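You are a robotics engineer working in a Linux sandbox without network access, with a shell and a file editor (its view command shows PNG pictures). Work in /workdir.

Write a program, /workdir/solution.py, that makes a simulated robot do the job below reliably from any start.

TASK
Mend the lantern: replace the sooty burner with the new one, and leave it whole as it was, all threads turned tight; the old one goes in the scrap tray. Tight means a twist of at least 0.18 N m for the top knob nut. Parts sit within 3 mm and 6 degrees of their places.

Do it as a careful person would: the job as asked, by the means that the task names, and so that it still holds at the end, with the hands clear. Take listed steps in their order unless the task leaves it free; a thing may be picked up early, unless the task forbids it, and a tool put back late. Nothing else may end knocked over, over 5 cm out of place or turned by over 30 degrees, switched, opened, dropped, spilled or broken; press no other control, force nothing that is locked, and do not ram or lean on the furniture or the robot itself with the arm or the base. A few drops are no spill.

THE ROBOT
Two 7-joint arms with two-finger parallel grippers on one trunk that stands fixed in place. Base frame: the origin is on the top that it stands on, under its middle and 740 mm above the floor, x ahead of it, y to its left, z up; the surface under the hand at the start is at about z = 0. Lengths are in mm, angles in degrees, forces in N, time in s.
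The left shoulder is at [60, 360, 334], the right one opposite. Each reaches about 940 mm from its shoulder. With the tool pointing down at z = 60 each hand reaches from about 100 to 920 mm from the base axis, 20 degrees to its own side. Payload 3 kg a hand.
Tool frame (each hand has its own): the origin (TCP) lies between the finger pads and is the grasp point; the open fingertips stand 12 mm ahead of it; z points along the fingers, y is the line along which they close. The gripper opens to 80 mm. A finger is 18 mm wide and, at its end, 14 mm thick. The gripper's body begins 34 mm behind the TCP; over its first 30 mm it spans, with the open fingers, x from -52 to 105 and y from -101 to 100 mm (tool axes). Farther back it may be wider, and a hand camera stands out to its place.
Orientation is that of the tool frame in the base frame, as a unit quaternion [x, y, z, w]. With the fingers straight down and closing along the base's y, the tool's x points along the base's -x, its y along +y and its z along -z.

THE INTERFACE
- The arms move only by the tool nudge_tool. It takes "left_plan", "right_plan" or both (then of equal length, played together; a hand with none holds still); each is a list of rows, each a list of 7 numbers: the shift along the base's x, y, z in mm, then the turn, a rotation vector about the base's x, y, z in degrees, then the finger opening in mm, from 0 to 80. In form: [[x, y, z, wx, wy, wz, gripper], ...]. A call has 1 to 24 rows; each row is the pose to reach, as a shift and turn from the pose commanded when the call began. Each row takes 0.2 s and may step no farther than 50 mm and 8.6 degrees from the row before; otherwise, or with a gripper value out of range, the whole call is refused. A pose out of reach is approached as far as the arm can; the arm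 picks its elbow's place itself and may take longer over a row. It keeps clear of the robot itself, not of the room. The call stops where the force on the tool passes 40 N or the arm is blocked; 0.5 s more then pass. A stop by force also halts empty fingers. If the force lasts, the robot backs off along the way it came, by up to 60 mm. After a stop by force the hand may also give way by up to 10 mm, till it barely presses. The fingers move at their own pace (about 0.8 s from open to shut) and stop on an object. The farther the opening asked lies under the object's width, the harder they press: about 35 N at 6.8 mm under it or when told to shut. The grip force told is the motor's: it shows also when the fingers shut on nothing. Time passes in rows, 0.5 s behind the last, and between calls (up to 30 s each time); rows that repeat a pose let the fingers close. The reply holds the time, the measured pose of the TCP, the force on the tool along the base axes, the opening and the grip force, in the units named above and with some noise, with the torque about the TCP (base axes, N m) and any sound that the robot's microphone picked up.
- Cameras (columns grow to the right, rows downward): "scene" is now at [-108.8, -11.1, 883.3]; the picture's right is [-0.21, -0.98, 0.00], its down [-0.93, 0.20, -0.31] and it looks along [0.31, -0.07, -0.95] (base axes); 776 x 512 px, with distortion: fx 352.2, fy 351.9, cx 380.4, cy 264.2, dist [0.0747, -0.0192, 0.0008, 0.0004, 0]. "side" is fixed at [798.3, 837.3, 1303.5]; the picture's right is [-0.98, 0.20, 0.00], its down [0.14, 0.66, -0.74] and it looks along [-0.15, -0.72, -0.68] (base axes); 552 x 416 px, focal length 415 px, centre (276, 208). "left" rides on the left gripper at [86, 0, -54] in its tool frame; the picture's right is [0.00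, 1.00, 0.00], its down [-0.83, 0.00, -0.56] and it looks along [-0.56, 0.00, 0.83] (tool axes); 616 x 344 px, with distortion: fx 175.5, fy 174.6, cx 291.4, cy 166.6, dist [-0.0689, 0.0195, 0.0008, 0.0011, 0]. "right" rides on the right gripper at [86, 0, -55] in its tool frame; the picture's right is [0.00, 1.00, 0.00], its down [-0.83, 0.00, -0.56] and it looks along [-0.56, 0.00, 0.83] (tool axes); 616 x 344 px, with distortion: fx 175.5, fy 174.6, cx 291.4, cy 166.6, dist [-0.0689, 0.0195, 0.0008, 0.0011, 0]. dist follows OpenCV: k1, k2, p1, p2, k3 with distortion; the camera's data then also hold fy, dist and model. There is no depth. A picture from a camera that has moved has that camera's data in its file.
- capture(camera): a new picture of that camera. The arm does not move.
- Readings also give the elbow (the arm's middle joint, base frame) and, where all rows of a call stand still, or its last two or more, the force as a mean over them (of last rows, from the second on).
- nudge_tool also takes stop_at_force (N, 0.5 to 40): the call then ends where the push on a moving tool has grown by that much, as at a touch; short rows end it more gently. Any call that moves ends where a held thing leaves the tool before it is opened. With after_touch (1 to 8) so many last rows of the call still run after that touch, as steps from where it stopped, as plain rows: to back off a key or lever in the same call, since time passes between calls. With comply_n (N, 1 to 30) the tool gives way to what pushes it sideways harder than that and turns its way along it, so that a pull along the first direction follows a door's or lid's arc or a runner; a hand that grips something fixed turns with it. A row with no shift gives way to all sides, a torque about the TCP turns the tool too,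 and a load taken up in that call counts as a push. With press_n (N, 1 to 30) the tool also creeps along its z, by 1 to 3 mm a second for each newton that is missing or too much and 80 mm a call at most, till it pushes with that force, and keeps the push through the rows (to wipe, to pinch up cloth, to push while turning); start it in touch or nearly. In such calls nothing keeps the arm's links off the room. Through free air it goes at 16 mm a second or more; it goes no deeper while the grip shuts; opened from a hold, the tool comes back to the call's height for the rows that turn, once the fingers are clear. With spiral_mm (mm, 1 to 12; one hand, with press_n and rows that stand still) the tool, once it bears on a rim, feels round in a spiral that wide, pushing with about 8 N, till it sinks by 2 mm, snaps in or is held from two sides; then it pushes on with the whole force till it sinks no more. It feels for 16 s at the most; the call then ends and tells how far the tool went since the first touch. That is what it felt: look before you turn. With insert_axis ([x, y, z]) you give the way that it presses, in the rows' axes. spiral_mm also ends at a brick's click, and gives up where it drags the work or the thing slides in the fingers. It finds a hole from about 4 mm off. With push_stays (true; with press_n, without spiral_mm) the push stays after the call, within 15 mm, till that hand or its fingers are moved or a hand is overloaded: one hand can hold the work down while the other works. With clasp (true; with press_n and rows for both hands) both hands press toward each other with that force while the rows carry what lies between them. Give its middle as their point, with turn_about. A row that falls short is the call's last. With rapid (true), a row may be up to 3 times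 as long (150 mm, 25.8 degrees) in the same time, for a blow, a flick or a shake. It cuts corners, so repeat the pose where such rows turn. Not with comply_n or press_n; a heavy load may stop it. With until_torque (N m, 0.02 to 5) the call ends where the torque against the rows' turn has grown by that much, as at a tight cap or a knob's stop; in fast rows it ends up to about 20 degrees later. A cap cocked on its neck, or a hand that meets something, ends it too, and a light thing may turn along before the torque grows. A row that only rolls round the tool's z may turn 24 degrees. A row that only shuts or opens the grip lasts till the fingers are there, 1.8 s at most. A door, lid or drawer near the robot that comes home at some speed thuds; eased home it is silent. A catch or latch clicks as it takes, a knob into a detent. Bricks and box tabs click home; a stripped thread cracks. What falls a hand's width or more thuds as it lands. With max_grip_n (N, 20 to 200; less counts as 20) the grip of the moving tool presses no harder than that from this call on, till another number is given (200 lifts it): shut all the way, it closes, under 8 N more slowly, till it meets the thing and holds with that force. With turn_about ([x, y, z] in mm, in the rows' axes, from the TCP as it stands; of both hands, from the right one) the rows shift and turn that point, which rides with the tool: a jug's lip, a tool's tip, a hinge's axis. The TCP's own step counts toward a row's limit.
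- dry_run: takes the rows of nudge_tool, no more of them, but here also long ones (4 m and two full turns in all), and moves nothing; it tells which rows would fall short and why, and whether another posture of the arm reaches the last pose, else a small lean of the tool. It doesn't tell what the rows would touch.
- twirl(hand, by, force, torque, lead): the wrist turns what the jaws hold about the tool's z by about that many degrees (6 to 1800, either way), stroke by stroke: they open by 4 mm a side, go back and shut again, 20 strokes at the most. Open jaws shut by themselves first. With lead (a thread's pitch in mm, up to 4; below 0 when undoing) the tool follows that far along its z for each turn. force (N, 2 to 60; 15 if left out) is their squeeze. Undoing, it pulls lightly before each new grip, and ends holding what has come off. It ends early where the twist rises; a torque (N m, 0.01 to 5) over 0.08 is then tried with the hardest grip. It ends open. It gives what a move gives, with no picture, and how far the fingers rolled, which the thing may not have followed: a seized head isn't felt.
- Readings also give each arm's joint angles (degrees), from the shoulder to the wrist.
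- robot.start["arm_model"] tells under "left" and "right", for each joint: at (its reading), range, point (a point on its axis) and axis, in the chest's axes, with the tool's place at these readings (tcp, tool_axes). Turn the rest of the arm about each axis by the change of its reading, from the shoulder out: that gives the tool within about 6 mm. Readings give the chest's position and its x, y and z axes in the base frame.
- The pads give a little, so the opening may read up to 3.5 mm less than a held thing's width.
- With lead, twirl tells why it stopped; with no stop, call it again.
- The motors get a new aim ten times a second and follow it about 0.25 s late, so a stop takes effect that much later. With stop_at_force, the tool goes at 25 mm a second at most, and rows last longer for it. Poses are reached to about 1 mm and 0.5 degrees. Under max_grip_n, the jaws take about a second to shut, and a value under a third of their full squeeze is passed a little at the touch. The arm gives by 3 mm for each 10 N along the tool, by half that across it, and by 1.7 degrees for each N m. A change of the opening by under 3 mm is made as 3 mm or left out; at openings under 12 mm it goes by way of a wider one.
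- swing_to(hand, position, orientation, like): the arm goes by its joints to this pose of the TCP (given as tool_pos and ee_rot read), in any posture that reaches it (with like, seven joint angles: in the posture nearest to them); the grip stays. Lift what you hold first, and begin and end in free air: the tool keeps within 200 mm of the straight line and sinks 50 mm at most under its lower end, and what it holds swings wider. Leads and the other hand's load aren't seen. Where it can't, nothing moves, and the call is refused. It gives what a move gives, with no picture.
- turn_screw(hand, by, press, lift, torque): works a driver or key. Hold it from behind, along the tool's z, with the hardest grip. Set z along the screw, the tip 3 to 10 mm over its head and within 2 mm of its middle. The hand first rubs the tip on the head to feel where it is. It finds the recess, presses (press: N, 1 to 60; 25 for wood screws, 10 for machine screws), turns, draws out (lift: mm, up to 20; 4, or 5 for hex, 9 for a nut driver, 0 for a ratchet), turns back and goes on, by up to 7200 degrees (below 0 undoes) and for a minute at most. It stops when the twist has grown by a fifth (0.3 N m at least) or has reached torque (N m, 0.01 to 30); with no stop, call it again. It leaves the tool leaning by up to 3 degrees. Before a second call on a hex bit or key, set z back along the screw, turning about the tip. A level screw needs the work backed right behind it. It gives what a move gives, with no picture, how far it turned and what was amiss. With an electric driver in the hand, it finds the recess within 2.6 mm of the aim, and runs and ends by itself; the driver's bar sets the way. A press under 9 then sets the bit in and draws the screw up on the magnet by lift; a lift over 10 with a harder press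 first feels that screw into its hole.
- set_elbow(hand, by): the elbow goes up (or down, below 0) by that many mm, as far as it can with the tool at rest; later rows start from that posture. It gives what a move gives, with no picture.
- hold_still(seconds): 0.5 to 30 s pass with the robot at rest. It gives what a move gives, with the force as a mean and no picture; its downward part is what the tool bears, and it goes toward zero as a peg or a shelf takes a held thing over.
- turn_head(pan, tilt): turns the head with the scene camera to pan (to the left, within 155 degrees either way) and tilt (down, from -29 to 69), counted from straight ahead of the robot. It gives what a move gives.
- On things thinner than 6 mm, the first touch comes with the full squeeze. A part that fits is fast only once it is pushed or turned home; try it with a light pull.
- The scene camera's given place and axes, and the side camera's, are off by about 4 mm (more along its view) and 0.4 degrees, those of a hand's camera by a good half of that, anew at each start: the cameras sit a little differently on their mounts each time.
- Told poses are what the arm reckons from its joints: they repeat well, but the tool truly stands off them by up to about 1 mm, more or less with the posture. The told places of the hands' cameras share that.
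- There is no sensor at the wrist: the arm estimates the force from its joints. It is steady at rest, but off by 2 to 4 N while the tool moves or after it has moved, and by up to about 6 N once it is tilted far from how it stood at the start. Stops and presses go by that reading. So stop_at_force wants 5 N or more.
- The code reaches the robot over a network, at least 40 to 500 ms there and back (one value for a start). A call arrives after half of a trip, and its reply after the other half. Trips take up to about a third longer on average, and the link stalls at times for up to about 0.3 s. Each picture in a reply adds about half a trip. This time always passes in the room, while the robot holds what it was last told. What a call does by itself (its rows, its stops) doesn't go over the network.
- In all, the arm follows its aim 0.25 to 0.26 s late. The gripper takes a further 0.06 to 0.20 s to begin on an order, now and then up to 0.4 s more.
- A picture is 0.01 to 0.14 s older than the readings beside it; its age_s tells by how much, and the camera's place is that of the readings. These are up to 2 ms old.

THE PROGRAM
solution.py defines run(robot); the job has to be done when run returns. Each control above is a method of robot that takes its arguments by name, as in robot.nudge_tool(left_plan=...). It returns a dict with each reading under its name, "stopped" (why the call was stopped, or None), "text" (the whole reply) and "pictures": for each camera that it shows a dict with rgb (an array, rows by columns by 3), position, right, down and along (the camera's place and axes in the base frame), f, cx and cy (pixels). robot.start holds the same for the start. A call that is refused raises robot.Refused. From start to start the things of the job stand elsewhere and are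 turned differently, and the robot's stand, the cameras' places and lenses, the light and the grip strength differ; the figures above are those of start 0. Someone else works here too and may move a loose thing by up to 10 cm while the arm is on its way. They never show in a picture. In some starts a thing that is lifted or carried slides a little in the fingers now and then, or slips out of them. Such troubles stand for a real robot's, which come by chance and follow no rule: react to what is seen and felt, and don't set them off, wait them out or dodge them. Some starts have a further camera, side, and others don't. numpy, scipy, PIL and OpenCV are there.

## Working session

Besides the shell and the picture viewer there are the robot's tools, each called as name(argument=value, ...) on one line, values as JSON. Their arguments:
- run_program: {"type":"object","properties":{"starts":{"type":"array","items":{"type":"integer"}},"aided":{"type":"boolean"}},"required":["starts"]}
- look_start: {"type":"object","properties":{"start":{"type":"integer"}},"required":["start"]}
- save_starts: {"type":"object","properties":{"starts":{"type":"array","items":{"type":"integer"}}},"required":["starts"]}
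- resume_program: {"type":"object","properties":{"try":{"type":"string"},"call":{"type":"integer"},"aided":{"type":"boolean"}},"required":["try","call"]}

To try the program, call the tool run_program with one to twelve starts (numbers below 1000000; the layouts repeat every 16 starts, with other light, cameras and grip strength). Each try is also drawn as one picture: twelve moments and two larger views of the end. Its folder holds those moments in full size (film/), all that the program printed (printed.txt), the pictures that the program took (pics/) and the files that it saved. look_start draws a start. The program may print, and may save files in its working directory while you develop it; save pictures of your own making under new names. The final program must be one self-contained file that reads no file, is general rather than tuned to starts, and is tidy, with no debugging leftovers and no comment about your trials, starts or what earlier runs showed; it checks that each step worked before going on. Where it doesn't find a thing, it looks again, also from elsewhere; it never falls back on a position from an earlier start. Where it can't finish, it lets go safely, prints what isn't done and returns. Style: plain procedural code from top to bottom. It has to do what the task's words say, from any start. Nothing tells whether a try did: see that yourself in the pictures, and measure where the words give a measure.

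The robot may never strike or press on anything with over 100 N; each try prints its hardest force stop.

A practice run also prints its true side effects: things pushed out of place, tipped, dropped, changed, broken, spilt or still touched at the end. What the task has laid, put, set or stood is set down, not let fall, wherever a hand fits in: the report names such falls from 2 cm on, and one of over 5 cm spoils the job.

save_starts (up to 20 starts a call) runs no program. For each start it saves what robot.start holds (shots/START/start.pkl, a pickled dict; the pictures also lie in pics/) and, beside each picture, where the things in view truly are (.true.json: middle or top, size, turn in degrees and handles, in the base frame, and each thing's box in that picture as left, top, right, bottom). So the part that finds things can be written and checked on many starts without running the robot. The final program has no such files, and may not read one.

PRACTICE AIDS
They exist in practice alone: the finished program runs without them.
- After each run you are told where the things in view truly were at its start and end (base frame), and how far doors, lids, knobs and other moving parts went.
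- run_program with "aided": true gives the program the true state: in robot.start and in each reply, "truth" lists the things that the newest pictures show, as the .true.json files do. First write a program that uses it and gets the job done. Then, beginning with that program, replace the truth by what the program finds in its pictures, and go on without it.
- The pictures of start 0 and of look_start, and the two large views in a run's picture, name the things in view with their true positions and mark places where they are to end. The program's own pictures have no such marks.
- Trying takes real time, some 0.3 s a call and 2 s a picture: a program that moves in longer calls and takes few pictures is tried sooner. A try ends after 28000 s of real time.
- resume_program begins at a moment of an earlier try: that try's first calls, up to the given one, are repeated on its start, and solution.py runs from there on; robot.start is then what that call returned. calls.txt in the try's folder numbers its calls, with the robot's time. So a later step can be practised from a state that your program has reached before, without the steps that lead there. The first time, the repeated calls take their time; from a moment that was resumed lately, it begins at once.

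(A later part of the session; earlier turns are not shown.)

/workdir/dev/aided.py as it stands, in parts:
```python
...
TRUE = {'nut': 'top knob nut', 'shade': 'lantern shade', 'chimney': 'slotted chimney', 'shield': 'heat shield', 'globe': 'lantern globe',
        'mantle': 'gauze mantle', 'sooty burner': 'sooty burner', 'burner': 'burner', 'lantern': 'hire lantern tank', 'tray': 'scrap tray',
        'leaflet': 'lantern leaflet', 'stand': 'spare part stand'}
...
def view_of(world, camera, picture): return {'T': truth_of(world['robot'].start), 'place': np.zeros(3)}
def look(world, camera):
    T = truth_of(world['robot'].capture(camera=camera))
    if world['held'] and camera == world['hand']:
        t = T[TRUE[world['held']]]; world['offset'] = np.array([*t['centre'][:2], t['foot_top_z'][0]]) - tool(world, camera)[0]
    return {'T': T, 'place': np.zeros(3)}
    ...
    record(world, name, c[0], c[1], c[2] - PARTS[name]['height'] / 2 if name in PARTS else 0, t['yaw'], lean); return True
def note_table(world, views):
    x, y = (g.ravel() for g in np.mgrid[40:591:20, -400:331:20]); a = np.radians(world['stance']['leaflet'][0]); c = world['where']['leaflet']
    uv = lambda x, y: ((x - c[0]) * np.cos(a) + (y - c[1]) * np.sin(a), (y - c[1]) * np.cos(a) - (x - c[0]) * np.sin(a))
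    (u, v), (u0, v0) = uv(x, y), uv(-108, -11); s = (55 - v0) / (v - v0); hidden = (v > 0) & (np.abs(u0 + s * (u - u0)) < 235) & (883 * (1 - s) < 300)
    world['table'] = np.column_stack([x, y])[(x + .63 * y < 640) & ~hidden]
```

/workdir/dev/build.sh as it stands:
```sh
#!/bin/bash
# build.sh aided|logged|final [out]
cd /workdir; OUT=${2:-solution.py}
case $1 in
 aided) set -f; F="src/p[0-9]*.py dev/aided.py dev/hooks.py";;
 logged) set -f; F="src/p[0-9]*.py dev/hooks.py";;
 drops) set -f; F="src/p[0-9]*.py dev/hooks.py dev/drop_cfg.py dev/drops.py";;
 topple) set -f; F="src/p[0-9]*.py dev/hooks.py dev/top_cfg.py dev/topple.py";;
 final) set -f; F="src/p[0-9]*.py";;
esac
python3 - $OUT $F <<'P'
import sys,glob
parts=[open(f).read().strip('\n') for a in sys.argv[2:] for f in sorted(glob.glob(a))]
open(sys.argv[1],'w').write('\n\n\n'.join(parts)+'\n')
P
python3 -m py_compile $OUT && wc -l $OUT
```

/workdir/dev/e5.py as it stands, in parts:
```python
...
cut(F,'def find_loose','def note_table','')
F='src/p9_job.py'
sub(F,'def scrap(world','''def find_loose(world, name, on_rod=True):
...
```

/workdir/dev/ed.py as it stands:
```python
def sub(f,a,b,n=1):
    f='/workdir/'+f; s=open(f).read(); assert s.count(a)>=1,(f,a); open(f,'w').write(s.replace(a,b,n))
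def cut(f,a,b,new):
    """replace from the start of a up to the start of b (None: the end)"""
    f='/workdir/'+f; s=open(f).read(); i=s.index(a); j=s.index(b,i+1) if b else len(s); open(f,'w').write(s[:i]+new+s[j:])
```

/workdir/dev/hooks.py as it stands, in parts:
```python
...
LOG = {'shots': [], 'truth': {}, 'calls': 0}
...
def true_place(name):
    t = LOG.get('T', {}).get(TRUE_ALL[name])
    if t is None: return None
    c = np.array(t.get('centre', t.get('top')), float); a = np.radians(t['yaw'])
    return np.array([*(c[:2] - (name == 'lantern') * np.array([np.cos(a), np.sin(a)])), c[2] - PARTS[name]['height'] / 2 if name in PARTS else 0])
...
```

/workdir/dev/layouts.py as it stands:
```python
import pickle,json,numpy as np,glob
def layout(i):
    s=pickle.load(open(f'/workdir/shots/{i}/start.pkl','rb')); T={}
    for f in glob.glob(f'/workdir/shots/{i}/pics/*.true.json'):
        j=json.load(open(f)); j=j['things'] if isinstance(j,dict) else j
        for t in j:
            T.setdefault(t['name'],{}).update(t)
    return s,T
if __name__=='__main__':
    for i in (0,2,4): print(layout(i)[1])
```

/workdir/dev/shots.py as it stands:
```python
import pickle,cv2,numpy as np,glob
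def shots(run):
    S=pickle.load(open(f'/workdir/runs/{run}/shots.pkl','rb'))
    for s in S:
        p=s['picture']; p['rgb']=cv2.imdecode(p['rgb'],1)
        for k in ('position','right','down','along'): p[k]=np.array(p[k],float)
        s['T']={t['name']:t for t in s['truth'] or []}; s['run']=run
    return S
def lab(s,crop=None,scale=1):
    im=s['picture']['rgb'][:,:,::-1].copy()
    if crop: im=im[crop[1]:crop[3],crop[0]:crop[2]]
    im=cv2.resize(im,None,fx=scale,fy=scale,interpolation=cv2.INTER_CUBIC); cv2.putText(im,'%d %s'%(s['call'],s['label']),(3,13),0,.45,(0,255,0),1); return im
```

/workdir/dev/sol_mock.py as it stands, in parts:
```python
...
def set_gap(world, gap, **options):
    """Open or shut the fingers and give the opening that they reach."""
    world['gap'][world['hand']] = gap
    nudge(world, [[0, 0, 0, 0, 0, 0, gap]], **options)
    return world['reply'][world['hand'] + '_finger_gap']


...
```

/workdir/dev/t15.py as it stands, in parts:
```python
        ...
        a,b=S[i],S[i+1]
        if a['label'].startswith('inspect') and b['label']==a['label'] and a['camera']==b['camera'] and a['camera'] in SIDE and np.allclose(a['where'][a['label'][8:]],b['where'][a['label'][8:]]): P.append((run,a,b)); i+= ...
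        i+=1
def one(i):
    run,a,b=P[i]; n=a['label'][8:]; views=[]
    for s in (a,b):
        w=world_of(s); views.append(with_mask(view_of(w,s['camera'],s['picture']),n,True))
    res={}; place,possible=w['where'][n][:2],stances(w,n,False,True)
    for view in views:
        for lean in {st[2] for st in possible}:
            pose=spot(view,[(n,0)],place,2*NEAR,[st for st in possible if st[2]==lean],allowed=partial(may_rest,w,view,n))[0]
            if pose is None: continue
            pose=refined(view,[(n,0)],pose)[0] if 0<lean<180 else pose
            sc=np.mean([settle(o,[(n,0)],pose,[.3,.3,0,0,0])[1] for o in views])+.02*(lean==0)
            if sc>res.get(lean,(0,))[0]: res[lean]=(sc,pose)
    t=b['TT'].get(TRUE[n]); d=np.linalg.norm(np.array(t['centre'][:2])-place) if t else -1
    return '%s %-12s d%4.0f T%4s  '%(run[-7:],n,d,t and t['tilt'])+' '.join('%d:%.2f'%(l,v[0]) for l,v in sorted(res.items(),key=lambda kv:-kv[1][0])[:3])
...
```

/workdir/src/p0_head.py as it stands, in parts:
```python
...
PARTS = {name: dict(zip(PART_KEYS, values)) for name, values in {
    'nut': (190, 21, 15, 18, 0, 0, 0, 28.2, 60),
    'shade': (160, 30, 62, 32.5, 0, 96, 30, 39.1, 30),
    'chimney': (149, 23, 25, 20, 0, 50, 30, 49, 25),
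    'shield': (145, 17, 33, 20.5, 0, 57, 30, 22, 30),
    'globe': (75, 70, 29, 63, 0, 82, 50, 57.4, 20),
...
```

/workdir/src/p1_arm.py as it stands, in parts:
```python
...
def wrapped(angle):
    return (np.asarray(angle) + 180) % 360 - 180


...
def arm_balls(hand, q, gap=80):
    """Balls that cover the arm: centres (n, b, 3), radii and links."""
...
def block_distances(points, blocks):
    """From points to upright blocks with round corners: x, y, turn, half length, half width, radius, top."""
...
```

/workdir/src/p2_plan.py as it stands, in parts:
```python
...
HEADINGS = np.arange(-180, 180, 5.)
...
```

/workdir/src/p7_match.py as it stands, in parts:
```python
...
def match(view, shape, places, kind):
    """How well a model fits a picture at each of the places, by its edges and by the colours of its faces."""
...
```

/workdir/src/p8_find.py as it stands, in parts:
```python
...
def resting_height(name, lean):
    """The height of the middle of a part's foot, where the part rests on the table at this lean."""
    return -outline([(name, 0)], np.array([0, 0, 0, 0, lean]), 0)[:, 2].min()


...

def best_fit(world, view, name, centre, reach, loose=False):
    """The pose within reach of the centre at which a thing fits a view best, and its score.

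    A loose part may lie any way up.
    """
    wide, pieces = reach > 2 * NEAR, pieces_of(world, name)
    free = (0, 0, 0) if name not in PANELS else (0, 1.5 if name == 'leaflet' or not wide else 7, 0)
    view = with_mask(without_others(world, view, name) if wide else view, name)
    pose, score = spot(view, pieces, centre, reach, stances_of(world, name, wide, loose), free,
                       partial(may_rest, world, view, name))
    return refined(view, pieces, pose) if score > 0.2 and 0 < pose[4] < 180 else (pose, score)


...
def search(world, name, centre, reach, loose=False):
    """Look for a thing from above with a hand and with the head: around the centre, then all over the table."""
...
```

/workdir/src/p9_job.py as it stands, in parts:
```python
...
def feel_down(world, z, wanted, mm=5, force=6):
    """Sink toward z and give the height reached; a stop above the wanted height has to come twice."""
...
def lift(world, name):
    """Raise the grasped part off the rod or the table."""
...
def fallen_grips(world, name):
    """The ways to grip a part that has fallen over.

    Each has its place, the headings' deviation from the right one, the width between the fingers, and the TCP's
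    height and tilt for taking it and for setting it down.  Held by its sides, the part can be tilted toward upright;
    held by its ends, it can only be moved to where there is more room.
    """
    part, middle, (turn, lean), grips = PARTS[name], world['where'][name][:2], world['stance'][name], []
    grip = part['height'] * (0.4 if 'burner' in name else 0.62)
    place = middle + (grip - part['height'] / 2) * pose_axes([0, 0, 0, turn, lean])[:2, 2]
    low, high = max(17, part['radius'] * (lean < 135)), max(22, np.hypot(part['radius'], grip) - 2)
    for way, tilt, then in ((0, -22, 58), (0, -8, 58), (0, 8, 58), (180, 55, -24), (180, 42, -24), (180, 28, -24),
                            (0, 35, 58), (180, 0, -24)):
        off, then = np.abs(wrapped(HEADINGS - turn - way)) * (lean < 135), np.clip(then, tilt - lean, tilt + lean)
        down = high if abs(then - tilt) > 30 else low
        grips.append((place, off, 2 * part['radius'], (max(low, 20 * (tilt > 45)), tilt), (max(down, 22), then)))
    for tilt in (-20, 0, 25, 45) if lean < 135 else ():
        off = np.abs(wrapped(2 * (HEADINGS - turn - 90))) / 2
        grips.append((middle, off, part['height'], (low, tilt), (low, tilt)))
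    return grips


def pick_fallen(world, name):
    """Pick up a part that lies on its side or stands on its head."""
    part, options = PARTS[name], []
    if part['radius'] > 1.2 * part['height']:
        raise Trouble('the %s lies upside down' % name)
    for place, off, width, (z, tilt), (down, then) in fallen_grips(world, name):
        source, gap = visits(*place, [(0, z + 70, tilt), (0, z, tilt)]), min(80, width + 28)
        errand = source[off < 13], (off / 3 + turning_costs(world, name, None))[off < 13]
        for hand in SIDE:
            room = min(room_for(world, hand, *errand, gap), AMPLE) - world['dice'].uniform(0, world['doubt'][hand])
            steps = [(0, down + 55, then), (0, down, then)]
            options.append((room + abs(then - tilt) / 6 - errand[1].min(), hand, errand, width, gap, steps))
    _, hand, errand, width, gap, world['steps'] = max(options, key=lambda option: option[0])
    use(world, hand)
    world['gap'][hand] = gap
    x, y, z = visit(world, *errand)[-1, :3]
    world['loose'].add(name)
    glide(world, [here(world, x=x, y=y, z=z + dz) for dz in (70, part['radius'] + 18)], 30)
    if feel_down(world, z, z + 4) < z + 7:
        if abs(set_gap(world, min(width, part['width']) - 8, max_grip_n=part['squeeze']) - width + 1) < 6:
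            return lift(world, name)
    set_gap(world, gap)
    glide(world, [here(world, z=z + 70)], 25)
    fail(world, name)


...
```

```bash
cd /workdir/dev && cat > e6.py <<'E'
from ed import *
F='src/p9_job.py'
cut(F,"    low, high = max(17","    for tilt in (-20, 0","""    low = max(17, part['radius'] * (lean < 135))
    for way, tilt, then in ((0, -22, 58), (0, -8, 58), (0, 8, 58), (0, 35, 58),
                            (180, 55, -24), (180, 42, -24), (180, 28, -24), (180, 0, -24)):
        off, then = np.abs(wrapped(HEADINGS - turn - way)) * (lean < 135), np.clip(then, tilt - lean, tilt + lean)
        left = lean - abs(then - tilt)
        down = max(22, resting_height(name, left) + grip * np.cos(np.radians(left)))
        grips.append((place, off, 2 * part['radius'], (max(low, 20 * (tilt > 45)), tilt), (down, then)))
""")
sub('dev/hooks.py',"def look(world, camera):","""_fit = best_fit
def best_fit(world, view, name, centre, reach, loose=False):
    r = _fit(world, view, name, centre, reach, loose); LOG['score'] = r[1]
    if sys._getframe(1).f_code.co_name == 'search': print('    FIT', view.get('camera'), name, '%.2f' % r[1], r[0], 'true', true_place(name))
    return r
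def look(world, camera):""")
sub('dev/aided.py',"def note_table","""def best_fit(world, view, name, centre, reach, loose=False):
    t = view['T'][TRUE[name]]; c = np.array(t.get('centre', t.get('top')))
    return np.array([c[0], c[1], c[2] - PARTS[name]['height'] / 2 if name in PARTS else 0, t['yaw'], 0]), float(np.linalg.norm(c[:2] - centre[:2]) < reach)
def note_table""")
E
python3 e6.py; sed -n '/^def fallen_grips/,/^def pick_fallen/p' ../src/p9_job.py
sed -i 's/stances(w,n,False,True)/stances_of(w,n,False,True)/' t15.py; sed -i "s/a\['label'\].startswith('inspect') and/a['label'].startswith(('inspect sooty','inspect chim','inspect mantle')) and/" t15.py
OMP_NUM_THREADS=1 timeout 500 python3 t15.py 033 035 | sort -k2,2 -s | awk '{k=$1$2$3$4$5$6; if(c[k]++<2) print}' | head -50
```

```text
def fallen_grips(world, name):
    """The ways to grip a part that has fallen over.

    Each has its place, the headings' deviation from the right one, the width between the fingers, and the TCP's
    height and tilt for taking it and for setting it down.  Held by its sides, the part can be tilted toward upright;
    held by its ends, it can only be moved to where there is more room.
    """
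    part, middle, (turn, lean), grips = PARTS[name], world['where'][name][:2], world['stance'][name], []
    grip = part['height'] * (0.4 if 'burner' in name else 0.62)
    place = middle + (grip - part['height'] / 2) * pose_axes([0, 0, 0, turn, lean])[:2, 2]
    low = max(17, part['radius'] * (lean < 135))
    for way, tilt, then in ((0, -22, 58), (0, -8, 58), (0, 8, 58), (0, 35, 58),
                            (180, 55, -24), (180, 42, -24), (180, 28, -24), (180, 0, -24)):
        off, then = np.abs(wrapped(HEADINGS - turn - way)) * (lean < 135), np.clip(then, tilt - lean, tilt + lean)
        left = lean - abs(then - tilt)
        down = max(22, resting_height(name, left) + grip * np.cos(np.radians(left)))
        grips.append((place, off, 2 * part['radius'], (max(low, 20 * (tilt > 45)), tilt), (down, then)))
    for tilt in (-20, 0, 25, 45) if lean < 135 else ():
        off = np.abs(wrapped(2 * (HEADINGS - turn - 90))) / 2
        grips.append((middle, off, part['height'], (low, tilt), (low, tilt)))
    return grips


def pick_fallen(world, name):
_start1 chimney      d 141 T 180  25:0.29 90:0.26 0:0.23
_start1 chimney      d   5 T 180  180:0.69 0:0.64 90:0.55
_start1 chimney      d  64 T  90  0:0.71 180:0.70 90:0.51
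start11 chimney      d   1 T   0  0:0.79 180:0.41 90:0.31
start12 chimney      d 198 T  90  0:0.22 180:0.18 90:0.15
start12 chimney      d   2 T  90  90:0.33 0:0.23 180:0.21
start12 chimney      d 113 T  90  0:0.27 90:0.24 180:0.21
start12 chimney      d   2 T  90  90:0.35 180:0.22 0:0.20
start12 chimney      d 121 T  90  90:0.15 0:0.08 180:0.06
start12 chimney      d   0 T  90  90:0.38 0:0.30 180:0.20
start12 chimney      d   1 T 180  180:0.72 0:0.64 90:0.46
start12 chimney      d   4 T  90  90:0.56 0:0.24 180:0.17
start12 chimney      d   2 T   0  0:0.81 90:0.42 180:0.42
_start3 chimney      d   2 T   0  0:0.75 180:0.35 90:0.22
_start8 chimney      d 335 T   0  180:0.76 0:0.67 90:0.28
_start8 chimney      d   4 T  90  90:0.53 0:0.27 180:0.22
_start8 chimney      d   0 T  90  0:0.25 90:0.21 180:0.15
_start8 chimney      d   1 T  90  90:0.68 0:0.34 180:0.31
_start8 chimney      d   1 T  90  90:0.43 0:0.22 180:0.21
_start8 chimney      d   0 T  90  90:0.27 0:0.23 180:0.17
_start8 chimney      d   2 T  90  90:0.40 0:0.16 180:0.14
tart222 chimney      d   1 T   0  0:0.79 180:0.44 90:0.33
tart222 chimney      d   1 T   0  0:0.79 180:0.45 90:0.33
_start1 mantle       d 123 T   0  0:0.74 90:0.45
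start11 mantle       d   3 T  90  90:0.51 0:0.39
start12 mantle       d 150 T   0  0:0.68 90:0.48
_start3 mantle       d   1 T  90  90:0.71 0:0.55
_start1 sooty burner d 137 T   0  119:0.61 0:0.58 90:0.56
start12 sooty burner d 161 T   0  0:0.66 119:0.57 90:0.57
```

```bash
cd /workdir/dev && python3 - <<'E'
from ed import *
F='src/p9_job.py'
sub(F,"""    if feel_down(world, z, z + 4) < z + 7:
        if abs(set_gap(world, min(width, part['width']) - 8, max_grip_n=part['squeeze']) - width + 1) < 6:
            return lift(world, name)
""","""    shut = min(width, part['width']) - 8
    if feel_down(world, z, z + 4) < z + 7 and shut + 3 < set_gap(world, shut, max_grip_n=part['squeeze']) < width + 12:
        return lift(world, name)
""")
E
cd /workdir; dev/build.sh aided dev/sol_mock.py; cd dev; (OMP_NUM_THREADS=1 timeout 280 python3 mock.py 1 0 4 6 &  OMP_NUM_THREADS=1 timeout 280 python3 mock.py 1 2 10 13; wait) | cut -c1-200; cd ..; dev/build.sh logged
```

```text
2089 dev/sol_mock.py
2 t 800 calls 447 swings 43 rests 4 worst (-4, 'self8-2:-4', 23) setbacks 0 twist 2208 cpu 38 [] 
0 t 895 calls 490 swings 59 rests 10 worst (-107, 'room4:-107', 336) setbacks 0 twist 2200 cpu 42 [] 
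10 t 1145 calls 737 swings 44 rests 6 worst (-7, 'self8-2:-7', 22) setbacks 0 twist 2208 cpu 34 [] 
4 t 857 calls 459 swings 52 rests 10 worst (-2, 'q4:-2', 226) setbacks 0 twist 2208 cpu 43 [] 
13 t 761 calls 425 swings 31 rests 7 worst (5, 'q4:5', 343) setbacks 0 twist 2208 cpu 35 [] 
6 t 1093 calls 720 swings 27 rests 4 worst (-4, 'other8-1:-4', 718) setbacks 0 twist 2208 cpu 36 [] 
2058 solution.py
```

```bash
cd /workdir/dev && grep -n -B14 -A6 "#336 " /tmp/mock0.txt | cut -c1-170; sed -n 29,40p mock.py | cut -c1-260
```

```text
387-  #323 t604 swing l n0 [463.9 -89.4 595.9] h144 t-25 g50.0 F[0 0 0] Tz0.00 q[-36 -22  70  93  18  69  -1]  
388-  #324 t608 swing l n0 [160.  60. 330.] h165 t30 g50.0 F[0 0 0] Tz0.00 q[  9 -39  43 144  37  98  18]  
389-  #325 t611 swing l n0 [160.  60. 330.] h165 t30 g50.0 F[0 0 0] Tz0.00 q[  9 -39  43 144  37  98  18]  
390-  #327 t613 nudge l n5 [160.   60.  160.3] h165 t30 g46.0 F[0 0 0] Tz0.00 q[  0 -18  63 155  41  65  16]  
391-  #328 t617 nudge l n2 [160.   60.   75.5] h165 t30 g46.0 F[0 0 0] Tz0.00 q[ -6  16  64 157  11  38  36] {'stop_': 12} 
392-  #329 t618 captu l n0 [160.   60.   75.5] h165 t30 g46.0 F[0 0 0] Tz0.00 q[ -6  16  64 157  11  38  36]  
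393-    SIGHT None shield reach 18  ok 1.00 [160.  60.   0.] [0. 0.] err [0. 0. 0.] T 0
394-  #330 t619 nudge l n1 [160.   60.   75.5] h165 t30 g46.0 F[0 0 0] Tz0.00 q[ -6  16  64 157  11  38  36]  
395-  #331 t621 nudge l n1 [160.   60.   48.5] h165 t30 g46.0 F[0 0 0] Tz0.00 q[  2  22  55 157   3  33  40] {'stop_': 12} 
396-  #332 t622 nudge l n1 [160.   60.   43.8] h165 t30 g46.0 F[0 0 0] Tz0.00 q[  3  23  53 156   2  32  40]  
397-  #333 t624 nudge l n5 [160.   60.   20.5] h165 t30 g46.0 F[0 0 0] Tz0.00 q[  8  28  46 155  -2  29  42]  
398-  #334 t625 nudge l n1 [160.   60.   20.5] h165 t30 g22.0 F[0 0 0] Tz0.00 q[  8  28  46 155  -2  29  42]  
399-  #335 t626 nudge l n3 [160.   60.   60.5] h165 t30 g22.0 F[0 0 0] Tz0.00 q[ -2  20  59 157   6  35  38]  
400-> thread shield
401:  #336 t628 nudge l n5 [160.  60. 245.] h165 t30 g22.0 F[0 0 0] Tz0.00 q[-68  34 128 154  -2  67  56]  
402-  #337 t631 swing l n0 [ 149.5 -173.   330. ] h-180 t30 g22.0 F[0 0 0] Tz0.00 q[ 27   6  46 115  26  72  63]  
403-  #339 t633 nudge l n2 [ 149.3 -177.9  245. ] h175 t30 g22.0 F[0 0 0] Tz0.00 q[ 29  16  45 118  19  63  60]  
404-  #340 t633 captu l n0 [ 149.3 -177.9  245. ] h175 t30 g22.0 F[0 0 0] Tz0.00 q[ 29  16  45 118  19  63  60]  
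405-    HELD shield [  0.   -0.  -20.5] 1.00
406-    SIGHT None lantern reach 18  ok 1.00 [  92.5 -173.     0. ] [0. 0.] err [1. 0. 0.] T 0
407-  #341 t634 nudge l n2 [  92.5 -173.   245. ] h175 t30 g22.0 F[0 0 0] Tz0.00 q[ 31  13  49 122  23  60  62]  
    def check(s,h):
        w=dict(LOG['world'],joints=s.q)
        if w['blocks']:
            v=slack(w,h,s.q[h][None],s.gap[h])[0]
            if v<s.worst[0] and s.t>25: s.worst=(round(v),why(w,h,s.q[h],s.gap[h]).split()[0],LOG['calls'])
    def swing_to(s,hand,position,orientation,like):
        s.swings+=1
        for q in np.linspace(s.q[hand],like,15)[1:]: s.q[hand]=q; s.check(hand)
        s.aim[hand]=s.fk(hand); s.t+=3.5
        if s.held: s.P[s.held]=s.fk(hand)[0]+s.off
        return s.reply()
    def support(s,n,xy):
```

```bash
cd /workdir/dev && cat > u7.py <<'E'
from w import *
import re
for f in sorted(glob.glob('../runs/%s_*/log.txt'%sys.argv[1])):
    L=open(f).read().split('\n'); worst=(99,); ty=0
    for l in L:
        m=re.search(r'SIGHT \w+ tray .* ok \S+ \[\s*(\S+)\s+(\S+)',l)
        if m: ty=float(m[2])
        m=re.match(r'  #(\d+) t(\d+) (\w+) ([lr]) .* q\[([^\]]*)\]',l)
        if m and m[4]=='l' and int(m[2])>30:
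            q=np.array(m[5].split(),float); c,r,k=arm_balls('left',q[None]); wall=max(442,ty+215)
            d=(block_distances(c[0],[672,wall+500,0,500,500,0,2000])[:,0]-r)[k>=3].min()
            worst=min(worst,(round(d),m[1],m[3]))
    print(f[8:-8],worst,end='; ')
E
python3 u7.py 03[345]
```

```text
033_start1 (86, '44', 'swing'); 033_start11 (45, '91', 'swing'); 033_start12 (18, '158', 'swing'); 033_start3 (25, '239', 'nudge'); 033_start8 (39, '332', 'swing'); 033_start9 (99,); 034_start100 (28, '270', 'swing'); 034_start101 (23, '87', 'nudge'); 034_start102 (16, '169', 'nudge'); 034_start103 (54, '277', 'nudge'); 034_start104 (94, '187', 'nudge'); 034_start105 (38, '186', 'nudge'); 034_start107 (99,); 034_start108 (22, '341', 'swing'); 034_start110 (24, '98', 'swing'); 034_start112 (20, '366', 'swing'); 034_start114 (23, '236', 'nudge'); 034_start99 (26, '192', 'nudge'); 035_start208 (23, '176', 'swing'); 035_start209 (33, '273', 'nudge'); 035_start210 (16, '254', 'swing'); 035_start212 (20, '118', 'nudge'); 035_start213 (22, '211', 'swing'); 035_start214 (24, '176', 'nudge'); 035_start215 (47, '166', 'swing'); 035_start218 (31, '205', 'nudge'); 035_start220 (20, '343', 'swing'); 035_start221 (14, '210', 'nudge'); 035_start222 (20, '144', 'swing'); 035_start223 (25, '133', 'nudge'); 
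```

run_program(starts=[208,212,214,320,324,326,330,321,323,329,331,333], aided=true)

```text
start 208: the program ran to its end; ended at 1021 s after 543 calls; force stops 0; side effects: none; picture: runs/036_start208/film.png
truly, at the start (base frame, mm): hire lantern tank middle [92.0, -191.0, 99.0], turned -157.0 degrees; burner middle [127.0, -545.0, 18.0], turned -15.0 degrees; gauze mantle middle [93.0, -190.0, 117.0], turned -157.0 degrees; lantern globe middle [93.0, -190.0, 110.0], turned -157.0 degrees; lantern shade middle [93.0, -190.0, 175.0], turned -157.0 degrees; top knob nut middle [93.0, -190.0, 200.0], turned -157.0 degrees; sooty burner middle [93.0, -190.0, 87.0], turned -157.0 degrees; scrap tray top [184.0, 220.0, 4.0], turned -54.0 degrees; teal t-shirt middle [571.0, -566.0, 37.0], its own corners (two of the hem, then the upper outer ends) [[492.0, -570.0, 6.0], [564.0, -562.0, 6.0], [620.0, -664.0, 6.0], [516.0, -489.0, 6.0]], the middle of its top edge [655.0, -588.0, 10.0], 21% lying open; washing basket middle [568.0, -575.0, 40.0], turned -90.0 degrees; lantern leaflet middle [328.0, -175.0, 133.0], turned -98.0 degrees
truly, at the end (base frame, mm): hire lantern tank middle [92.0, -191.0, 99.0], turned -157.0 degrees; burner middle [94.0, -191.0, 87.0], turned 15.0 degrees; gauze mantle middle [93.0, -191.0, 117.0], turned -88.0 degrees; lantern globe middle [94.0, -191.0, 110.0], turned -85.0 degrees; heat shield middle [93.0, -191.0, 154.0], turned -157.0 degrees; slotted chimney middle [93.0, -191.0, 161.0], turned -151.0 degrees; lantern shade middle [207.0, -156.0, 21.0], turned 111.0 degrees; top knob nut middle [180.0, -60.0, 11.0], turned 67.0 degrees; sooty burner middle [189.0, 223.0, 16.0], turned 104.0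 degrees; scrap tray top [184.0, 220.0, 4.0], turned -54.0 degrees; lantern leaflet middle [329.0, -175.0, 133.0], turned -98.0 degrees; spare part stand middle [171.0, -489.0, 11.0], turned -104.0 degrees
cpu 79 Dropped('burner') | Dropped('globe') | Dropped('shade') | Stopped: the shade lies upside down | Not done: the shade is not on the lantern; the nut is not on the lante twist 0

start 212: the program ran to its end; ended at 2393 s after 1076 calls; force stops 0; side effects: lp mantle on the floor; picture: runs/036_start212/film.png
truly, at the start (base frame, mm): hire lantern tank middle [83.0, -134.0, 99.0], turned -77.0 degrees; burner middle [247.0, -391.0, 21.0], turned 113.0 degrees; lantern shade middle [83.0, -133.0, 175.0], turned -77.0 degrees; top knob nut middle [83.0, -133.0, 200.0], turned -77.0 degrees; scrap tray top [230.0, 352.0, 4.0], turned -126.0 degrees; teal t-shirt middle [621.0, -416.0, 37.0], its own corners (two of the hem, then the upper outer ends) [[542.0, -420.0, 6.0], [614.0, -412.0, 6.0], [670.0, -514.0, 6.0], [566.0, -339.0, 6.0]], the middle of its top edge [705.0, -438.0, 10.0], 21% lying open; washing basket middle [618.0, -425.0, 40.0], turned -90.0 degrees; lantern leaflet middle [345.0, -25.0, 133.0], turned -86.0 degrees
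truly, at the end (base frame, mm): hire lantern tank middle [83.0, -134.0, 99.0], turned -76.0 degrees; burner middle [421.0, 260.0, 12.0], turned -155.0 degrees; lantern globe middle [299.0, 259.0, 35.0], turned -60.0 degrees; heat shield middle [359.0, 320.0, 9.0], turned 13.0 degrees; slotted chimney middle [143.0, 80.0, 12.0], turned 178.0 degrees; lantern shade middle [40.0, 139.0, 15.0], turned -136.0 degrees; top knob nut middle [180.0, 20.0, 11.0], turned 62.0 degrees; sooty burner middle [82.0, -133.0, 87.0], turned -76.0 degrees; scrap tray top [230.0, 352.0, 4.0], turned -126.0 degrees; lantern leaflet middle [345.0, -25.0, 133.0], turned -86.0 degrees; scrap tray middle [230.0, 352.0, 15.0], turned -126.0 degrees
cpu 905 Dropped('burner') | Dropped('mantle') | Dropped('mantle') | Blocked('the left') | Blocked('the right') | Missed('mantle') | Missed('mantle') | Missed('mantle') | Missed('mantle') | Missed('mantle') | Missed('mantle') | Missed('mantle') | Missed('mantle') | Missed('mantle') | Missed('mantle') | Missed('mantle') | Missed('mantle') twist 0

start 214: the program ran to its end; ended at 1097 s after 630 calls; force stops 0; side effects: none; picture: runs/036_start214/film.png
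truly, at the start (base frame, mm): hire lantern tank middle [82.0, -199.0, 99.0], turned -91.0 degrees; burner middle [248.0, -355.0, 21.0], turned 147.0 degrees; lantern shade middle [82.0, -198.0, 175.0], turned -91.0 degrees; top knob nut middle [82.0, -198.0, 200.0], turned -91.0 degrees; scrap tray top [257.0, 272.0, 4.0], turned -104.0 degrees; lantern leaflet middle [409.0, -74.0, 133.0], turned -99.0 degrees; teal t-shirt middle [621.0, -466.0, 37.0], its own corners (two of the hem, then the upper outer ends) [[542.0, -470.0, 6.0], [614.0, -462.0, 6.0], [670.0, -564.0, 6.0], [566.0, -389.0, 6.0]], the middle of its top edge [705.0, -488.0, 10.0], 21% lying open; washing basket middle [618.0, -475.0, 40.0], turned -90.0 degrees
truly, at the end (base frame, mm): hire lantern tank middle [81.0, -206.0, 99.0], turned -87.0 degrees; lantern shade middle [82.0, -205.0, 175.0], turned -90.0 degrees; top knob nut middle [81.0, -205.0, 200.0], turned -3.0 degrees; sooty burner middle [264.0, 273.0, 16.0], turned -130.0 degrees; scrap tray top [257.0, 272.0, 4.0], turned -104.0 degrees; lantern leaflet middle [409.0, -74.0, 133.0], turned -99.0 degrees; spare part stand middle [213.0, -399.0, 11.0], turned -85.0 degrees
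cpu 43 The lantern is mended. twist 0.28

start 320: the program ran to its end; ended at 1095 s after 649 calls; force stops 0; side effects: none; picture: runs/036_start320/film.png
truly, at the start (base frame, mm): hire lantern tank middle [92.0, -191.0, 99.0], turned -157.0 degrees; burner middle [127.0, -545.0, 18.0], turned -15.0 degrees; gauze mantle middle [93.0, -190.0, 117.0], turned -157.0 degrees; lantern globe middle [93.0, -190.0, 110.0], turned -157.0 degrees; heat shield middle [93.0, -190.0, 153.0], turned -157.0 degrees; lantern shade middle [93.0, -190.0, 175.0], turned -157.0 degrees; top knob nut middle [93.0, -190.0, 200.0], turned -157.0 degrees; sooty burner middle [93.0, -190.0, 87.0], turned -157.0 degrees; scrap tray top [184.0, 220.0, 4.0], turned -54.0 degrees; lantern leaflet middle [328.0, -175.0, 133.0], turned -98.0 degrees; spare part stand middle [171.0, -493.0, 11.0], turned -103.0 degrees; teal t-shirt middle [571.0, -566.0, 37.0], its own corners (two of the hem, then the upper outer ends) [[492.0, -570.0, 6.0], [564.0, -562.0, 6.0], [620.0, -664.0, 6.0], [516.0, -489.0, 6.0]], the middle of its top edge [655.0, -588.0, 10.0], 21% lying open
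truly, at the end (base frame, mm): hire lantern tank middle [92.0, -199.0, 99.0], turned -159.0 degrees; gauze mantle middle [93.0, -198.0, 117.0], turned -151.0 degrees; lantern globe middle [93.0, -198.0, 110.0], turned -54.0 degrees; heat shield middle [92.0, -198.0, 153.0], turned -150.0 degrees; lantern shade middle [93.0, -199.0, 175.0], turned 135.0 degrees; top knob nut middle [92.0, -198.0, 200.0], turned -30.0 degrees; sooty burner middle [191.0, 220.0, 16.0], turned 128.0 degrees; scrap tray top [184.0, 220.0, 4.0], turned -54.0 degrees; lantern leaflet middle [328.0, -175.0, 133.0], turned -98.0 degrees; spare part stand middle [171.0, -491.0, 11.0], turned -103.0 degrees
cpu 53 The lantern is mended. twist 0.27

start 324: the program ran to its end; ended at 889 s after 488 calls; force stops 0; side effects: none; picture: runs/036_start324/film.png
truly, at the start (base frame, mm): hire lantern tank middle [83.0, -134.0, 99.0], turned -77.0 degrees; burner middle [247.0, -391.0, 21.0], turned 113.0 degrees; lantern globe middle [83.0, -133.0, 110.0], turned -77.0 degrees; lantern shade middle [83.0, -133.0, 175.0], turned -77.0 degrees; top knob nut middle [83.0, -133.0, 200.0], turned -77.0 degrees; sooty burner middle [83.0, -133.0, 87.0], turned -77.0 degrees; scrap tray top [230.0, 352.0, 4.0], turned -126.0 degrees; teal t-shirt middle [621.0, -416.0, 37.0], its own corners (two of the hem, then the upper outer ends) [[542.0, -420.0, 6.0], [614.0, -412.0, 6.0], [670.0, -514.0, 6.0], [566.0, -339.0, 6.0]], the middle of its top edge [705.0, -438.0, 10.0], 21% lying open; lantern leaflet middle [345.0, -25.0, 133.0], turned -86.0 degrees; washing basket middle [618.0, -425.0, 40.0], turned -90.0 degrees
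truly, at the end (base frame, mm): hire lantern tank middle [86.0, -138.0, 99.0], turned -82.0 degrees; burner middle [85.0, -138.0, 87.0], turned 35.0 degrees; lantern globe middle [85.0, -137.0, 110.0], turned -87.0 degrees; lantern shade middle [86.0, -137.0, 175.0], turned -83.0 degrees; top knob nut middle [86.0, -137.0, 200.0], turned 25.0 degrees; sooty burner middle [239.0, 353.0, 16.0], turned -58.0 degrees; scrap tray top [230.0, 352.0, 4.0], turned -126.0 degrees; lantern leaflet middle [345.0, -25.0, 133.0], turned -86.0 degrees; spare part stand middle [238.0, -350.0, 11.0], turned -76.0 degrees
cpu 63 Blocked('the left') | Blocked('the left') | Blocked('the left') | Missed('shade') | Missed('shade') | The lantern is mended. twist 0.29

start 326: the program ran to its end; ended at 1048 s after 679 calls; force stops 0; side effects: none; picture: runs/036_start326/film.png
truly, at the start (base frame, mm): hire lantern tank middle [82.0, -199.0, 99.0], turned -91.0 degrees; burner middle [248.0, -355.0, 21.0], turned 147.0 degrees; lantern shade middle [82.0, -198.0, 175.0], turned -91.0 degrees; top knob nut middle [82.0, -198.0, 200.0], turned -91.0 degrees; sooty burner middle [82.0, -198.0, 87.0], turned -91.0 degrees; scrap tray top [257.0, 272.0, 4.0], turned -104.0 degrees; lantern leaflet middle [409.0, -74.0, 133.0], turned -99.0 degrees; teal t-shirt middle [621.0, -466.0, 37.0], its own corners (two of the hem, then the upper outer ends) [[542.0, -470.0, 6.0], [614.0, -462.0, 6.0], [670.0, -564.0, 6.0], [566.0, -389.0, 6.0]], the middle of its top edge [705.0, -488.0, 10.0], 21% lying open; washing basket middle [618.0, -475.0, 40.0], turned -90.0 degrees
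truly, at the end (base frame, mm): hire lantern tank middle [82.0, -201.0, 99.0], turned -91.0 degrees; burner middle [82.0, -201.0, 87.0], turned -144.0 degrees; lantern shade middle [82.0, -199.0, 175.0], turned -83.0 degrees; top knob nut middle [82.0, -200.0, 200.0], turned -1.0 degrees; sooty burner middle [264.0, 271.0, 16.0], turned -131.0 degrees; scrap tray top [257.0, 272.0, 4.0], turned -104.0 degrees; spare part stand middle [213.0, -399.0, 11.0], turned -85.0 degrees; lantern leaflet middle [409.0, -74.0, 133.0], turned -99.0 degrees
cpu 56 Dropped('shield') | The lantern is mended. twist 0.27

start 330: the program ran to its end; ended at 840 s after 448 calls; force stops 0; side effects: none; picture: runs/036_start330/film.png
truly, at the start (base frame, mm): hire lantern tank middle [87.0, -199.0, 99.0], turned -74.0 degrees; burner middle [195.0, -335.0, 21.0], turned -146.0 degrees; lantern shade middle [87.0, -198.0, 175.0], turned -74.0 degrees; top knob nut middle [87.0, -198.0, 200.0], turned -74.0 degrees; scrap tray top [225.0, 337.0, 4.0], turned -105.0 degrees; lantern leaflet middle [376.0, 14.0, 133.0], turned -91.0 degrees; teal t-shirt middle [621.0, -416.0, 37.0], its own corners (two of the hem, then the upper outer ends) [[542.0, -420.0, 6.0], [614.0, -412.0, 6.0], [670.0, -514.0, 6.0], [566.0, -339.0, 6.0]], the middle of its top edge [705.0, -438.0, 10.0], 21% lying open; washing basket middle [618.0, -425.0, 40.0], turned -90.0 degrees; spare part stand middle [231.0, -336.0, 11.0], turned -102.0 degrees
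truly, at the end (base frame, mm): hire lantern tank middle [87.0, -203.0, 99.0], turned -67.0 degrees; burner middle [87.0, -202.0, 87.0], turned -90.0 degrees; lantern globe middle [88.0, -202.0, 110.0], turned -60.0 degrees; lantern shade middle [87.0, -201.0, 175.0], turned -79.0 degrees; top knob nut middle [161.0, -177.0, 11.0], turned 147.0 degrees; sooty burner middle [233.0, 338.0, 16.0], turned -96.0 degrees; scrap tray top [225.0, 337.0, 4.0], turned -105.0 degrees
cpu 132 Missed('nut') | Blocked('the left') | Blocked('the right') | Blocked('the right') | Blocked('the left') | Blocked('the left') | Blocked('the right') | Blocked('the right') | Blocked('the left') | Blocked('the left') | Blocked('the right') | Blocked('the right') | Blocked('the left') | Blocked('the left') | Blocked('the right') | twist 0

start 321: the program ran to its end; ended at 792 s after 467 calls; force stops 0; side effects: none; picture: runs/036_start321/film.png
truly, at the start (base frame, mm): hire lantern tank middle [164.0, -171.0, 99.0], turned -125.0 degrees; burner middle [195.0, -345.0, 21.0], turned -171.0 degrees; lantern globe middle [165.0, -170.0, 110.0], turned -125.0 degrees; lantern shade middle [165.0, -170.0, 175.0], turned -125.0 degrees; top knob nut middle [165.0, -170.0, 200.0], turned -125.0 degrees; sooty burner middle [165.0, -170.0, 87.0], turned -125.0 degrees; scrap tray top [229.0, 334.0, 4.0], turned -98.0 degrees; lantern leaflet middle [440.0, 58.0, 133.0], turned -82.0 degrees; spare part stand middle [230.0, -383.0, 11.0], turned -115.0 degrees
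truly, at the end (base frame, mm): hire lantern tank middle [162.0, -172.0, 99.0], turned -128.0 degrees; lantern shade middle [163.0, -171.0, 175.0], turned -133.0 degrees; top knob nut middle [163.0, -172.0, 200.0], turned -164.0 degrees; sooty burner middle [238.0, 334.0, 16.0], turned -106.0 degrees; scrap tray top [229.0, 334.0, 4.0], turned -98.0 degrees; spare part stand middle [230.0, -383.0, 11.0], turned -115.0 degrees; lantern leaflet middle [440.0, 58.0, 133.0], turned -82.0 degrees
cpu 44 The lantern is mended. twist 0.26

start 323: the program ran to its end; ended at 944 s after 435 calls; force stops 0; side effects: none; picture: runs/036_start323/film.png
truly, at the start (base frame, mm): hire lantern tank middle [105.0, -157.0, 99.0], turned -67.0 degrees; burner middle [219.0, -375.0, 21.0], turned 61.0 degrees; gauze mantle middle [105.0, -156.0, 117.0], turned -67.0 degrees; lantern globe middle [105.0, -156.0, 110.0], turned -67.0 degrees; heat shield middle [105.0, -156.0, 153.0], turned -67.0 degrees; lantern shade middle [105.0, -156.0, 175.0], turned -67.0 degrees; top knob nut middle [105.0, -156.0, 200.0], turned -67.0 degrees; sooty burner middle [105.0, -156.0, 87.0], turned -67.0 degrees; scrap tray top [244.0, 222.0, 4.0], turned -79.0 degrees; lantern leaflet middle [459.0, -136.0, 133.0], turned -86.0 degrees; spare part stand middle [212.0, -427.0, 11.0], turned -73.0 degrees; teal t-shirt middle [621.0, -516.0, 37.0], its own corners (two of the hem, then the upper outer ends) [[542.0, -520.0, 6.0], [614.0, -512.0, 6.0], [670.0, -614.0, 6.0], [566.0, -439.0, 6.0]], the middle of its top edge [705.0, -538.0, 10.0], 21% lying open; washing basket middle [618.0, -525.0, 40.0], turned -90.0 degrees
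truly, at the end (base frame, mm): hire lantern tank middle [109.0, -155.0, 99.0], turned -60.0 degrees; burner middle [108.0, -154.0, 87.0], turned 123.0 degrees; gauze mantle middle [109.0, -154.0, 117.0], turned -58.0 degrees; lantern globe middle [109.0, -153.0, 110.0], turned -60.0 degrees; heat shield middle [109.0, -154.0, 153.0], turned -13.0 degrees; lantern shade middle [108.0, -155.0, 175.0], turned -63.0 degrees; top knob nut middle [108.0, -154.0, 200.0], turned 52.0 degrees; sooty burner middle [248.0, 222.0, 16.0], turned -132.0 degrees; scrap tray top [244.0, 222.0, 4.0], turned -79.0 degrees; lantern leaflet middle [459.0, -136.0, 133.0], turned -86.0 degrees; spare part stand middle [212.0, -427.0, 11.0], turned -73.0 degrees
cpu 47 The lantern is mended. twist 0.27

start 329: the program ran to its end; ended at 741 s after 444 calls; force stops 0; side effects: none; picture: runs/036_start329/film.png
truly, at the start (base frame, mm): hire lantern tank middle [159.0, -174.0, 99.0], turned -103.0 degrees; burner middle [260.0, -442.0, 21.0], turned 173.0 degrees; lantern globe middle [159.0, -173.0, 110.0], turned -103.0 degrees; lantern shade middle [159.0, -173.0, 175.0], turned -103.0 degrees; top knob nut middle [159.0, -173.0, 200.0], turned -103.0 degrees; sooty burner middle [159.0, -173.0, 87.0], turned -103.0 degrees; scrap tray top [242.0, 215.0, 4.0], turned -87.0 degrees; lantern leaflet middle [454.0, -37.0, 133.0], turned -80.0 degrees; spare part stand middle [214.0, -411.0, 11.0], turned -92.0 degrees; teal t-shirt middle [621.0, -516.0, 37.0], its own corners (two of the hem, then the upper outer ends) [[542.0, -520.0, 6.0], [614.0, -512.0, 6.0], [670.0, -614.0, 6.0], [566.0, -439.0, 6.0]], the middle of its top edge [705.0, -538.0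, 10.0], 21% lying open; washing basket middle [618.0, -525.0, 40.0], turned -90.0 degrees
truly, at the end (base frame, mm): hire lantern tank middle [160.0, -174.0, 99.0], turned -104.0 degrees; lantern globe middle [160.0, -173.0, 110.0], turned 88.0 degrees; lantern shade middle [160.0, -173.0, 175.0], turned -115.0 degrees; top knob nut middle [160.0, -173.0, 200.0], turned 3.0 degrees; sooty burner middle [246.0, 211.0, 16.0], turned -117.0 degrees; scrap tray top [242.0, 215.0, 4.0], turned -87.0 degrees; lantern leaflet middle [454.0, -37.0, 133.0], turned -80.0 degrees; spare part stand middle [214.0, -411.0, 11.0], turned -92.0 degrees
cpu 44 The lantern is mended. twist 0.26

start 331: the program ran to its end; ended at 585 s after 284 calls; force stops 0; side effects: none; picture: runs/036_start331/film.png
truly, at the start (base frame, mm): hire lantern tank middle [137.0, -22.0, 99.0], turned -114.0 degrees; lantern shade middle [137.0, -21.0, 175.0], turned -114.0 degrees; top knob nut middle [137.0, -21.0, 200.0], turned -114.0 degrees; scrap tray top [223.0, 245.0, 4.0], turned -106.0 degrees; lantern leaflet middle [457.0, -44.0, 133.0], turned -101.0 degrees; teal t-shirt middle [621.0, -516.0, 37.0], its own corners (two of the hem, then the upper outer ends) [[542.0, -520.0, 6.0], [614.0, -512.0, 6.0], [670.0, -614.0, 6.0], [566.0, -439.0, 6.0]], the middle of its top edge [705.0, -538.0, 10.0], 21% lying open
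truly, at the end (base frame, mm): hire lantern tank middle [137.0, -21.0, 99.0], turned -110.0 degrees; burner middle [138.0, -21.0, 87.0], turned 15.0 degrees; gauze mantle middle [137.0, -21.0, 117.0], turned -123.0 degrees; lantern globe middle [465.0, -603.0, 29.0], turned -45.0 degrees; heat shield middle [300.0, -60.0, 9.0], turned -115.0 degrees; slotted chimney middle [139.0, 100.0, 12.0], turned -134.0 degrees; lantern shade middle [440.0, 300.0, 15.0], turned -94.0 degrees; top knob nut middle [340.0, 221.0, 11.0], turned -83.0 degrees; sooty burner middle [229.0, 246.0, 16.0], turned -125.0 degrees; scrap tray top [223.0, 245.0, 4.0], turned -106.0 degrees
cpu 50 Dropped('globe') | Blocked('the left') | Blocked('the right') | Blocked('the right') | Blocked('the left') | Blocked('the right') | Blocked('the left') | Blocked('the right') | Blocked('the right') | Blocked('the left') | Blocked('the right') | Blocked('the left') | Blocked('the left') | Blocked('the right') | Blocked('the left' twist 0

start 333: the program ran to its end; ended at 992 s after 504 calls; force stops 0; side effects: none; picture: runs/036_start333/film.png
truly, at the start (base frame, mm): hire lantern tank middle [129.0, 128.0, 99.0], turned -147.0 degrees; burner middle [164.0, -265.0, 21.0], turned 90.0 degrees; gauze mantle middle [129.0, 128.0, 117.0], turned -147.0 degrees; lantern globe middle [129.0, 128.0, 110.0], turned -147.0 degrees; lantern shade middle [129.0, 128.0, 175.0], turned -147.0 degrees; top knob nut middle [129.0, 128.0, 200.0], turned -147.0 degrees; sooty burner middle [129.0, 128.0, 87.0], turned -147.0 degrees; scrap tray top [263.0, 412.0, 4.0], turned -72.0 degrees; lantern leaflet middle [444.0, 84.0, 133.0], turned -81.0 degrees
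truly, at the end (base frame, mm): hire lantern tank middle [129.0, 127.0, 99.0], turned -151.0 degrees; heat shield middle [130.0, 128.0, 153.0], turned 88.0 degrees; slotted chimney middle [130.0, 128.0, 160.0], turned -147.0 degrees; lantern shade middle [130.0, 128.0, 175.0], turned 77.0 degrees; top knob nut middle [130.0, 127.0, 200.0], turned -48.0 degrees; sooty burner middle [267.0, 416.0, 16.0], turned -84.0 degrees; scrap tray top [263.0, 412.0, 4.0], turned -72.0 degrees; lantern leaflet middle [444.0, 84.0, 133.0], turned -81.0 degrees
cpu 59 Dropped('burner') | Blocked('the left') | Missed('tray') | The lantern is mended. twist 0.25
```

```bash
cd /workdir/dev && cat > slips.py <<'E'
import glob,re,sys
for f in sorted(glob.glob('../runs/0*/log.txt')):
    L=open(f).read().split('\n')
    if any(l.startswith('DROP') for l in L): continue
    op=''
    for i,l in enumerate(L):
        if l.startswith('> ') and not l.startswith('> rest'): op=l[2:]
        if 'left the tool' in l:
            m=re.match(r'  #(\d+) t(\d+) (\w+) ([lr]) n\d+ (\[[^\]]*\]) h(\S+) t(\S+)',l)
            nxt=[x.strip()[:110] for x in L[i:i+40] if x.startswith(('    INSPECT','> take','Stopped'))][:1]
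            if m: print(f[8:-8],op,m[1],m[3],m[5],'t'+m[7],nxt)
E
python3 slips.py
```

```text
026_start15 relay burner 20 nudge [ 145.4 -480.4   63.5] t57 []
026_start18 relay burner 21 nudge [ 192.3 -411.8   62.1] t57 []
029_start13 take globe 150 nudge [128.1 128.6 241.4] t50 ['> take globe']
030_start10 take mantle 320 nudge [  85.8 -197.3  180.7] t50 ['> take mantle']
033_start9 pick_anyhow burner 18 nudge [ 261.2 -442.7   66.5] t44 ['INSPECT burner [ 284.4 -434.5    4.5] [ 8. 90.] err [0.4 0.5 0.5] T 90 99.0']
034_start101 take shield 292 nudge [138.9  40.4  58.9] t30 ['INSPECT shield [136.8  41.7   0. ] [0. 0.] err [ 0.8  0.7 -0.5] T 0 -101.0']
035_start208 park chimney 171 swing [  93.8 -191.3  329.9] t30 ['INSPECT chimney [ 194.8 -472.    13.5] [341.2  90. ] err [ 102.8 -282.  -136. ] T 0 -167.0']
035_start212 take globe 198 nudge [  83.2 -132.1  223.9] t50 ['> take globe']
035_start212 thread burner 276 nudge [423.7 261.1 230.5] t61 ['INSPECT burner [414.6 262.2   4.5] [321.2  90. ] err [ 0.6 -0.8  0.5] T 90 -127.0']
035_start214 scrap sooty burner 275 nudge [158.6   6.9 244.9] t51 ['> take burner']
035_start222 thread chimney 345 nudge [ 320.6 -396.8  204. ] t30 ['INSPECT chimney [ 293.5 -455.     0. ] [0. 0.] err [-0.5  1.  -0.5] T 0 -168.0']
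035_start222 take chimney 366 nudge [ 292.6 -454.9   60.3] t30 ['INSPECT chimney [ 293.6 -454.2    0. ] [0. 0.] err [-0.4  0.8 -0.5] T 0 -169.0']
036_start208 pick_anyhow burner 21 nudge [ 128.9 -547.1   64.3] t44 ['INSPECT burner [ 102.6 -590.2    0. ] [  0. 180.] err None T None None']
036_start208 take globe 284 nudge [  94.1 -191.5  217.4] t50 ['> take globe']
036_start208 thread shade 525 swing [ 188.9 -175.5  330.2] t30 ['INSPECT shade [ 207.6 -157.2    0. ] [  0. 180.] err [ 0.6 -1.2 -6. ] T 160 111.0']
036_start212 park burner 50 nudge [101.5 214.9 173.4] t53 ['INSPECT burner [ 89.3 201.9   0. ] [0. 0.] err [0.3 0.9 0. ] T 0 135.0']
036_start212 park mantle 261 nudge [ 560.  -139.9  166.9] t50 ['INSPECT mantle [ 592.2 -148.1   -4. ] [172.  90.] err [ 0.2 -0.1  1. ] T 90 -101.0']
036_start212 park mantle 339 swing [ 559.6 -120.6  330.2] t-24 []
036_start326 thread shield 363 nudge [199.6 160.1 185.8] t30 ['INSPECT shield [200.5 159.7   0. ] [0. 0.] err [-0.5 -0.3 -0.5] T 0 -179.0']
036_start331 thread globe 261 nudge [ 300.  -339.2  239.9] t50 ['INSPECT globe [ 465.7 -602.9   -6.2] [46. 90.] err [ 0.7  0.1 -0.2] T 90 -45.0']
036_start333 pick_anyhow burner 26 nudge [ 166.1 -262.9   63.2] t44 ['INSPECT burner [ 155.2 -262.7    5.9] [170.9  25. ] err [-0.8  1.3 -1.1] T 34 98.0']
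```

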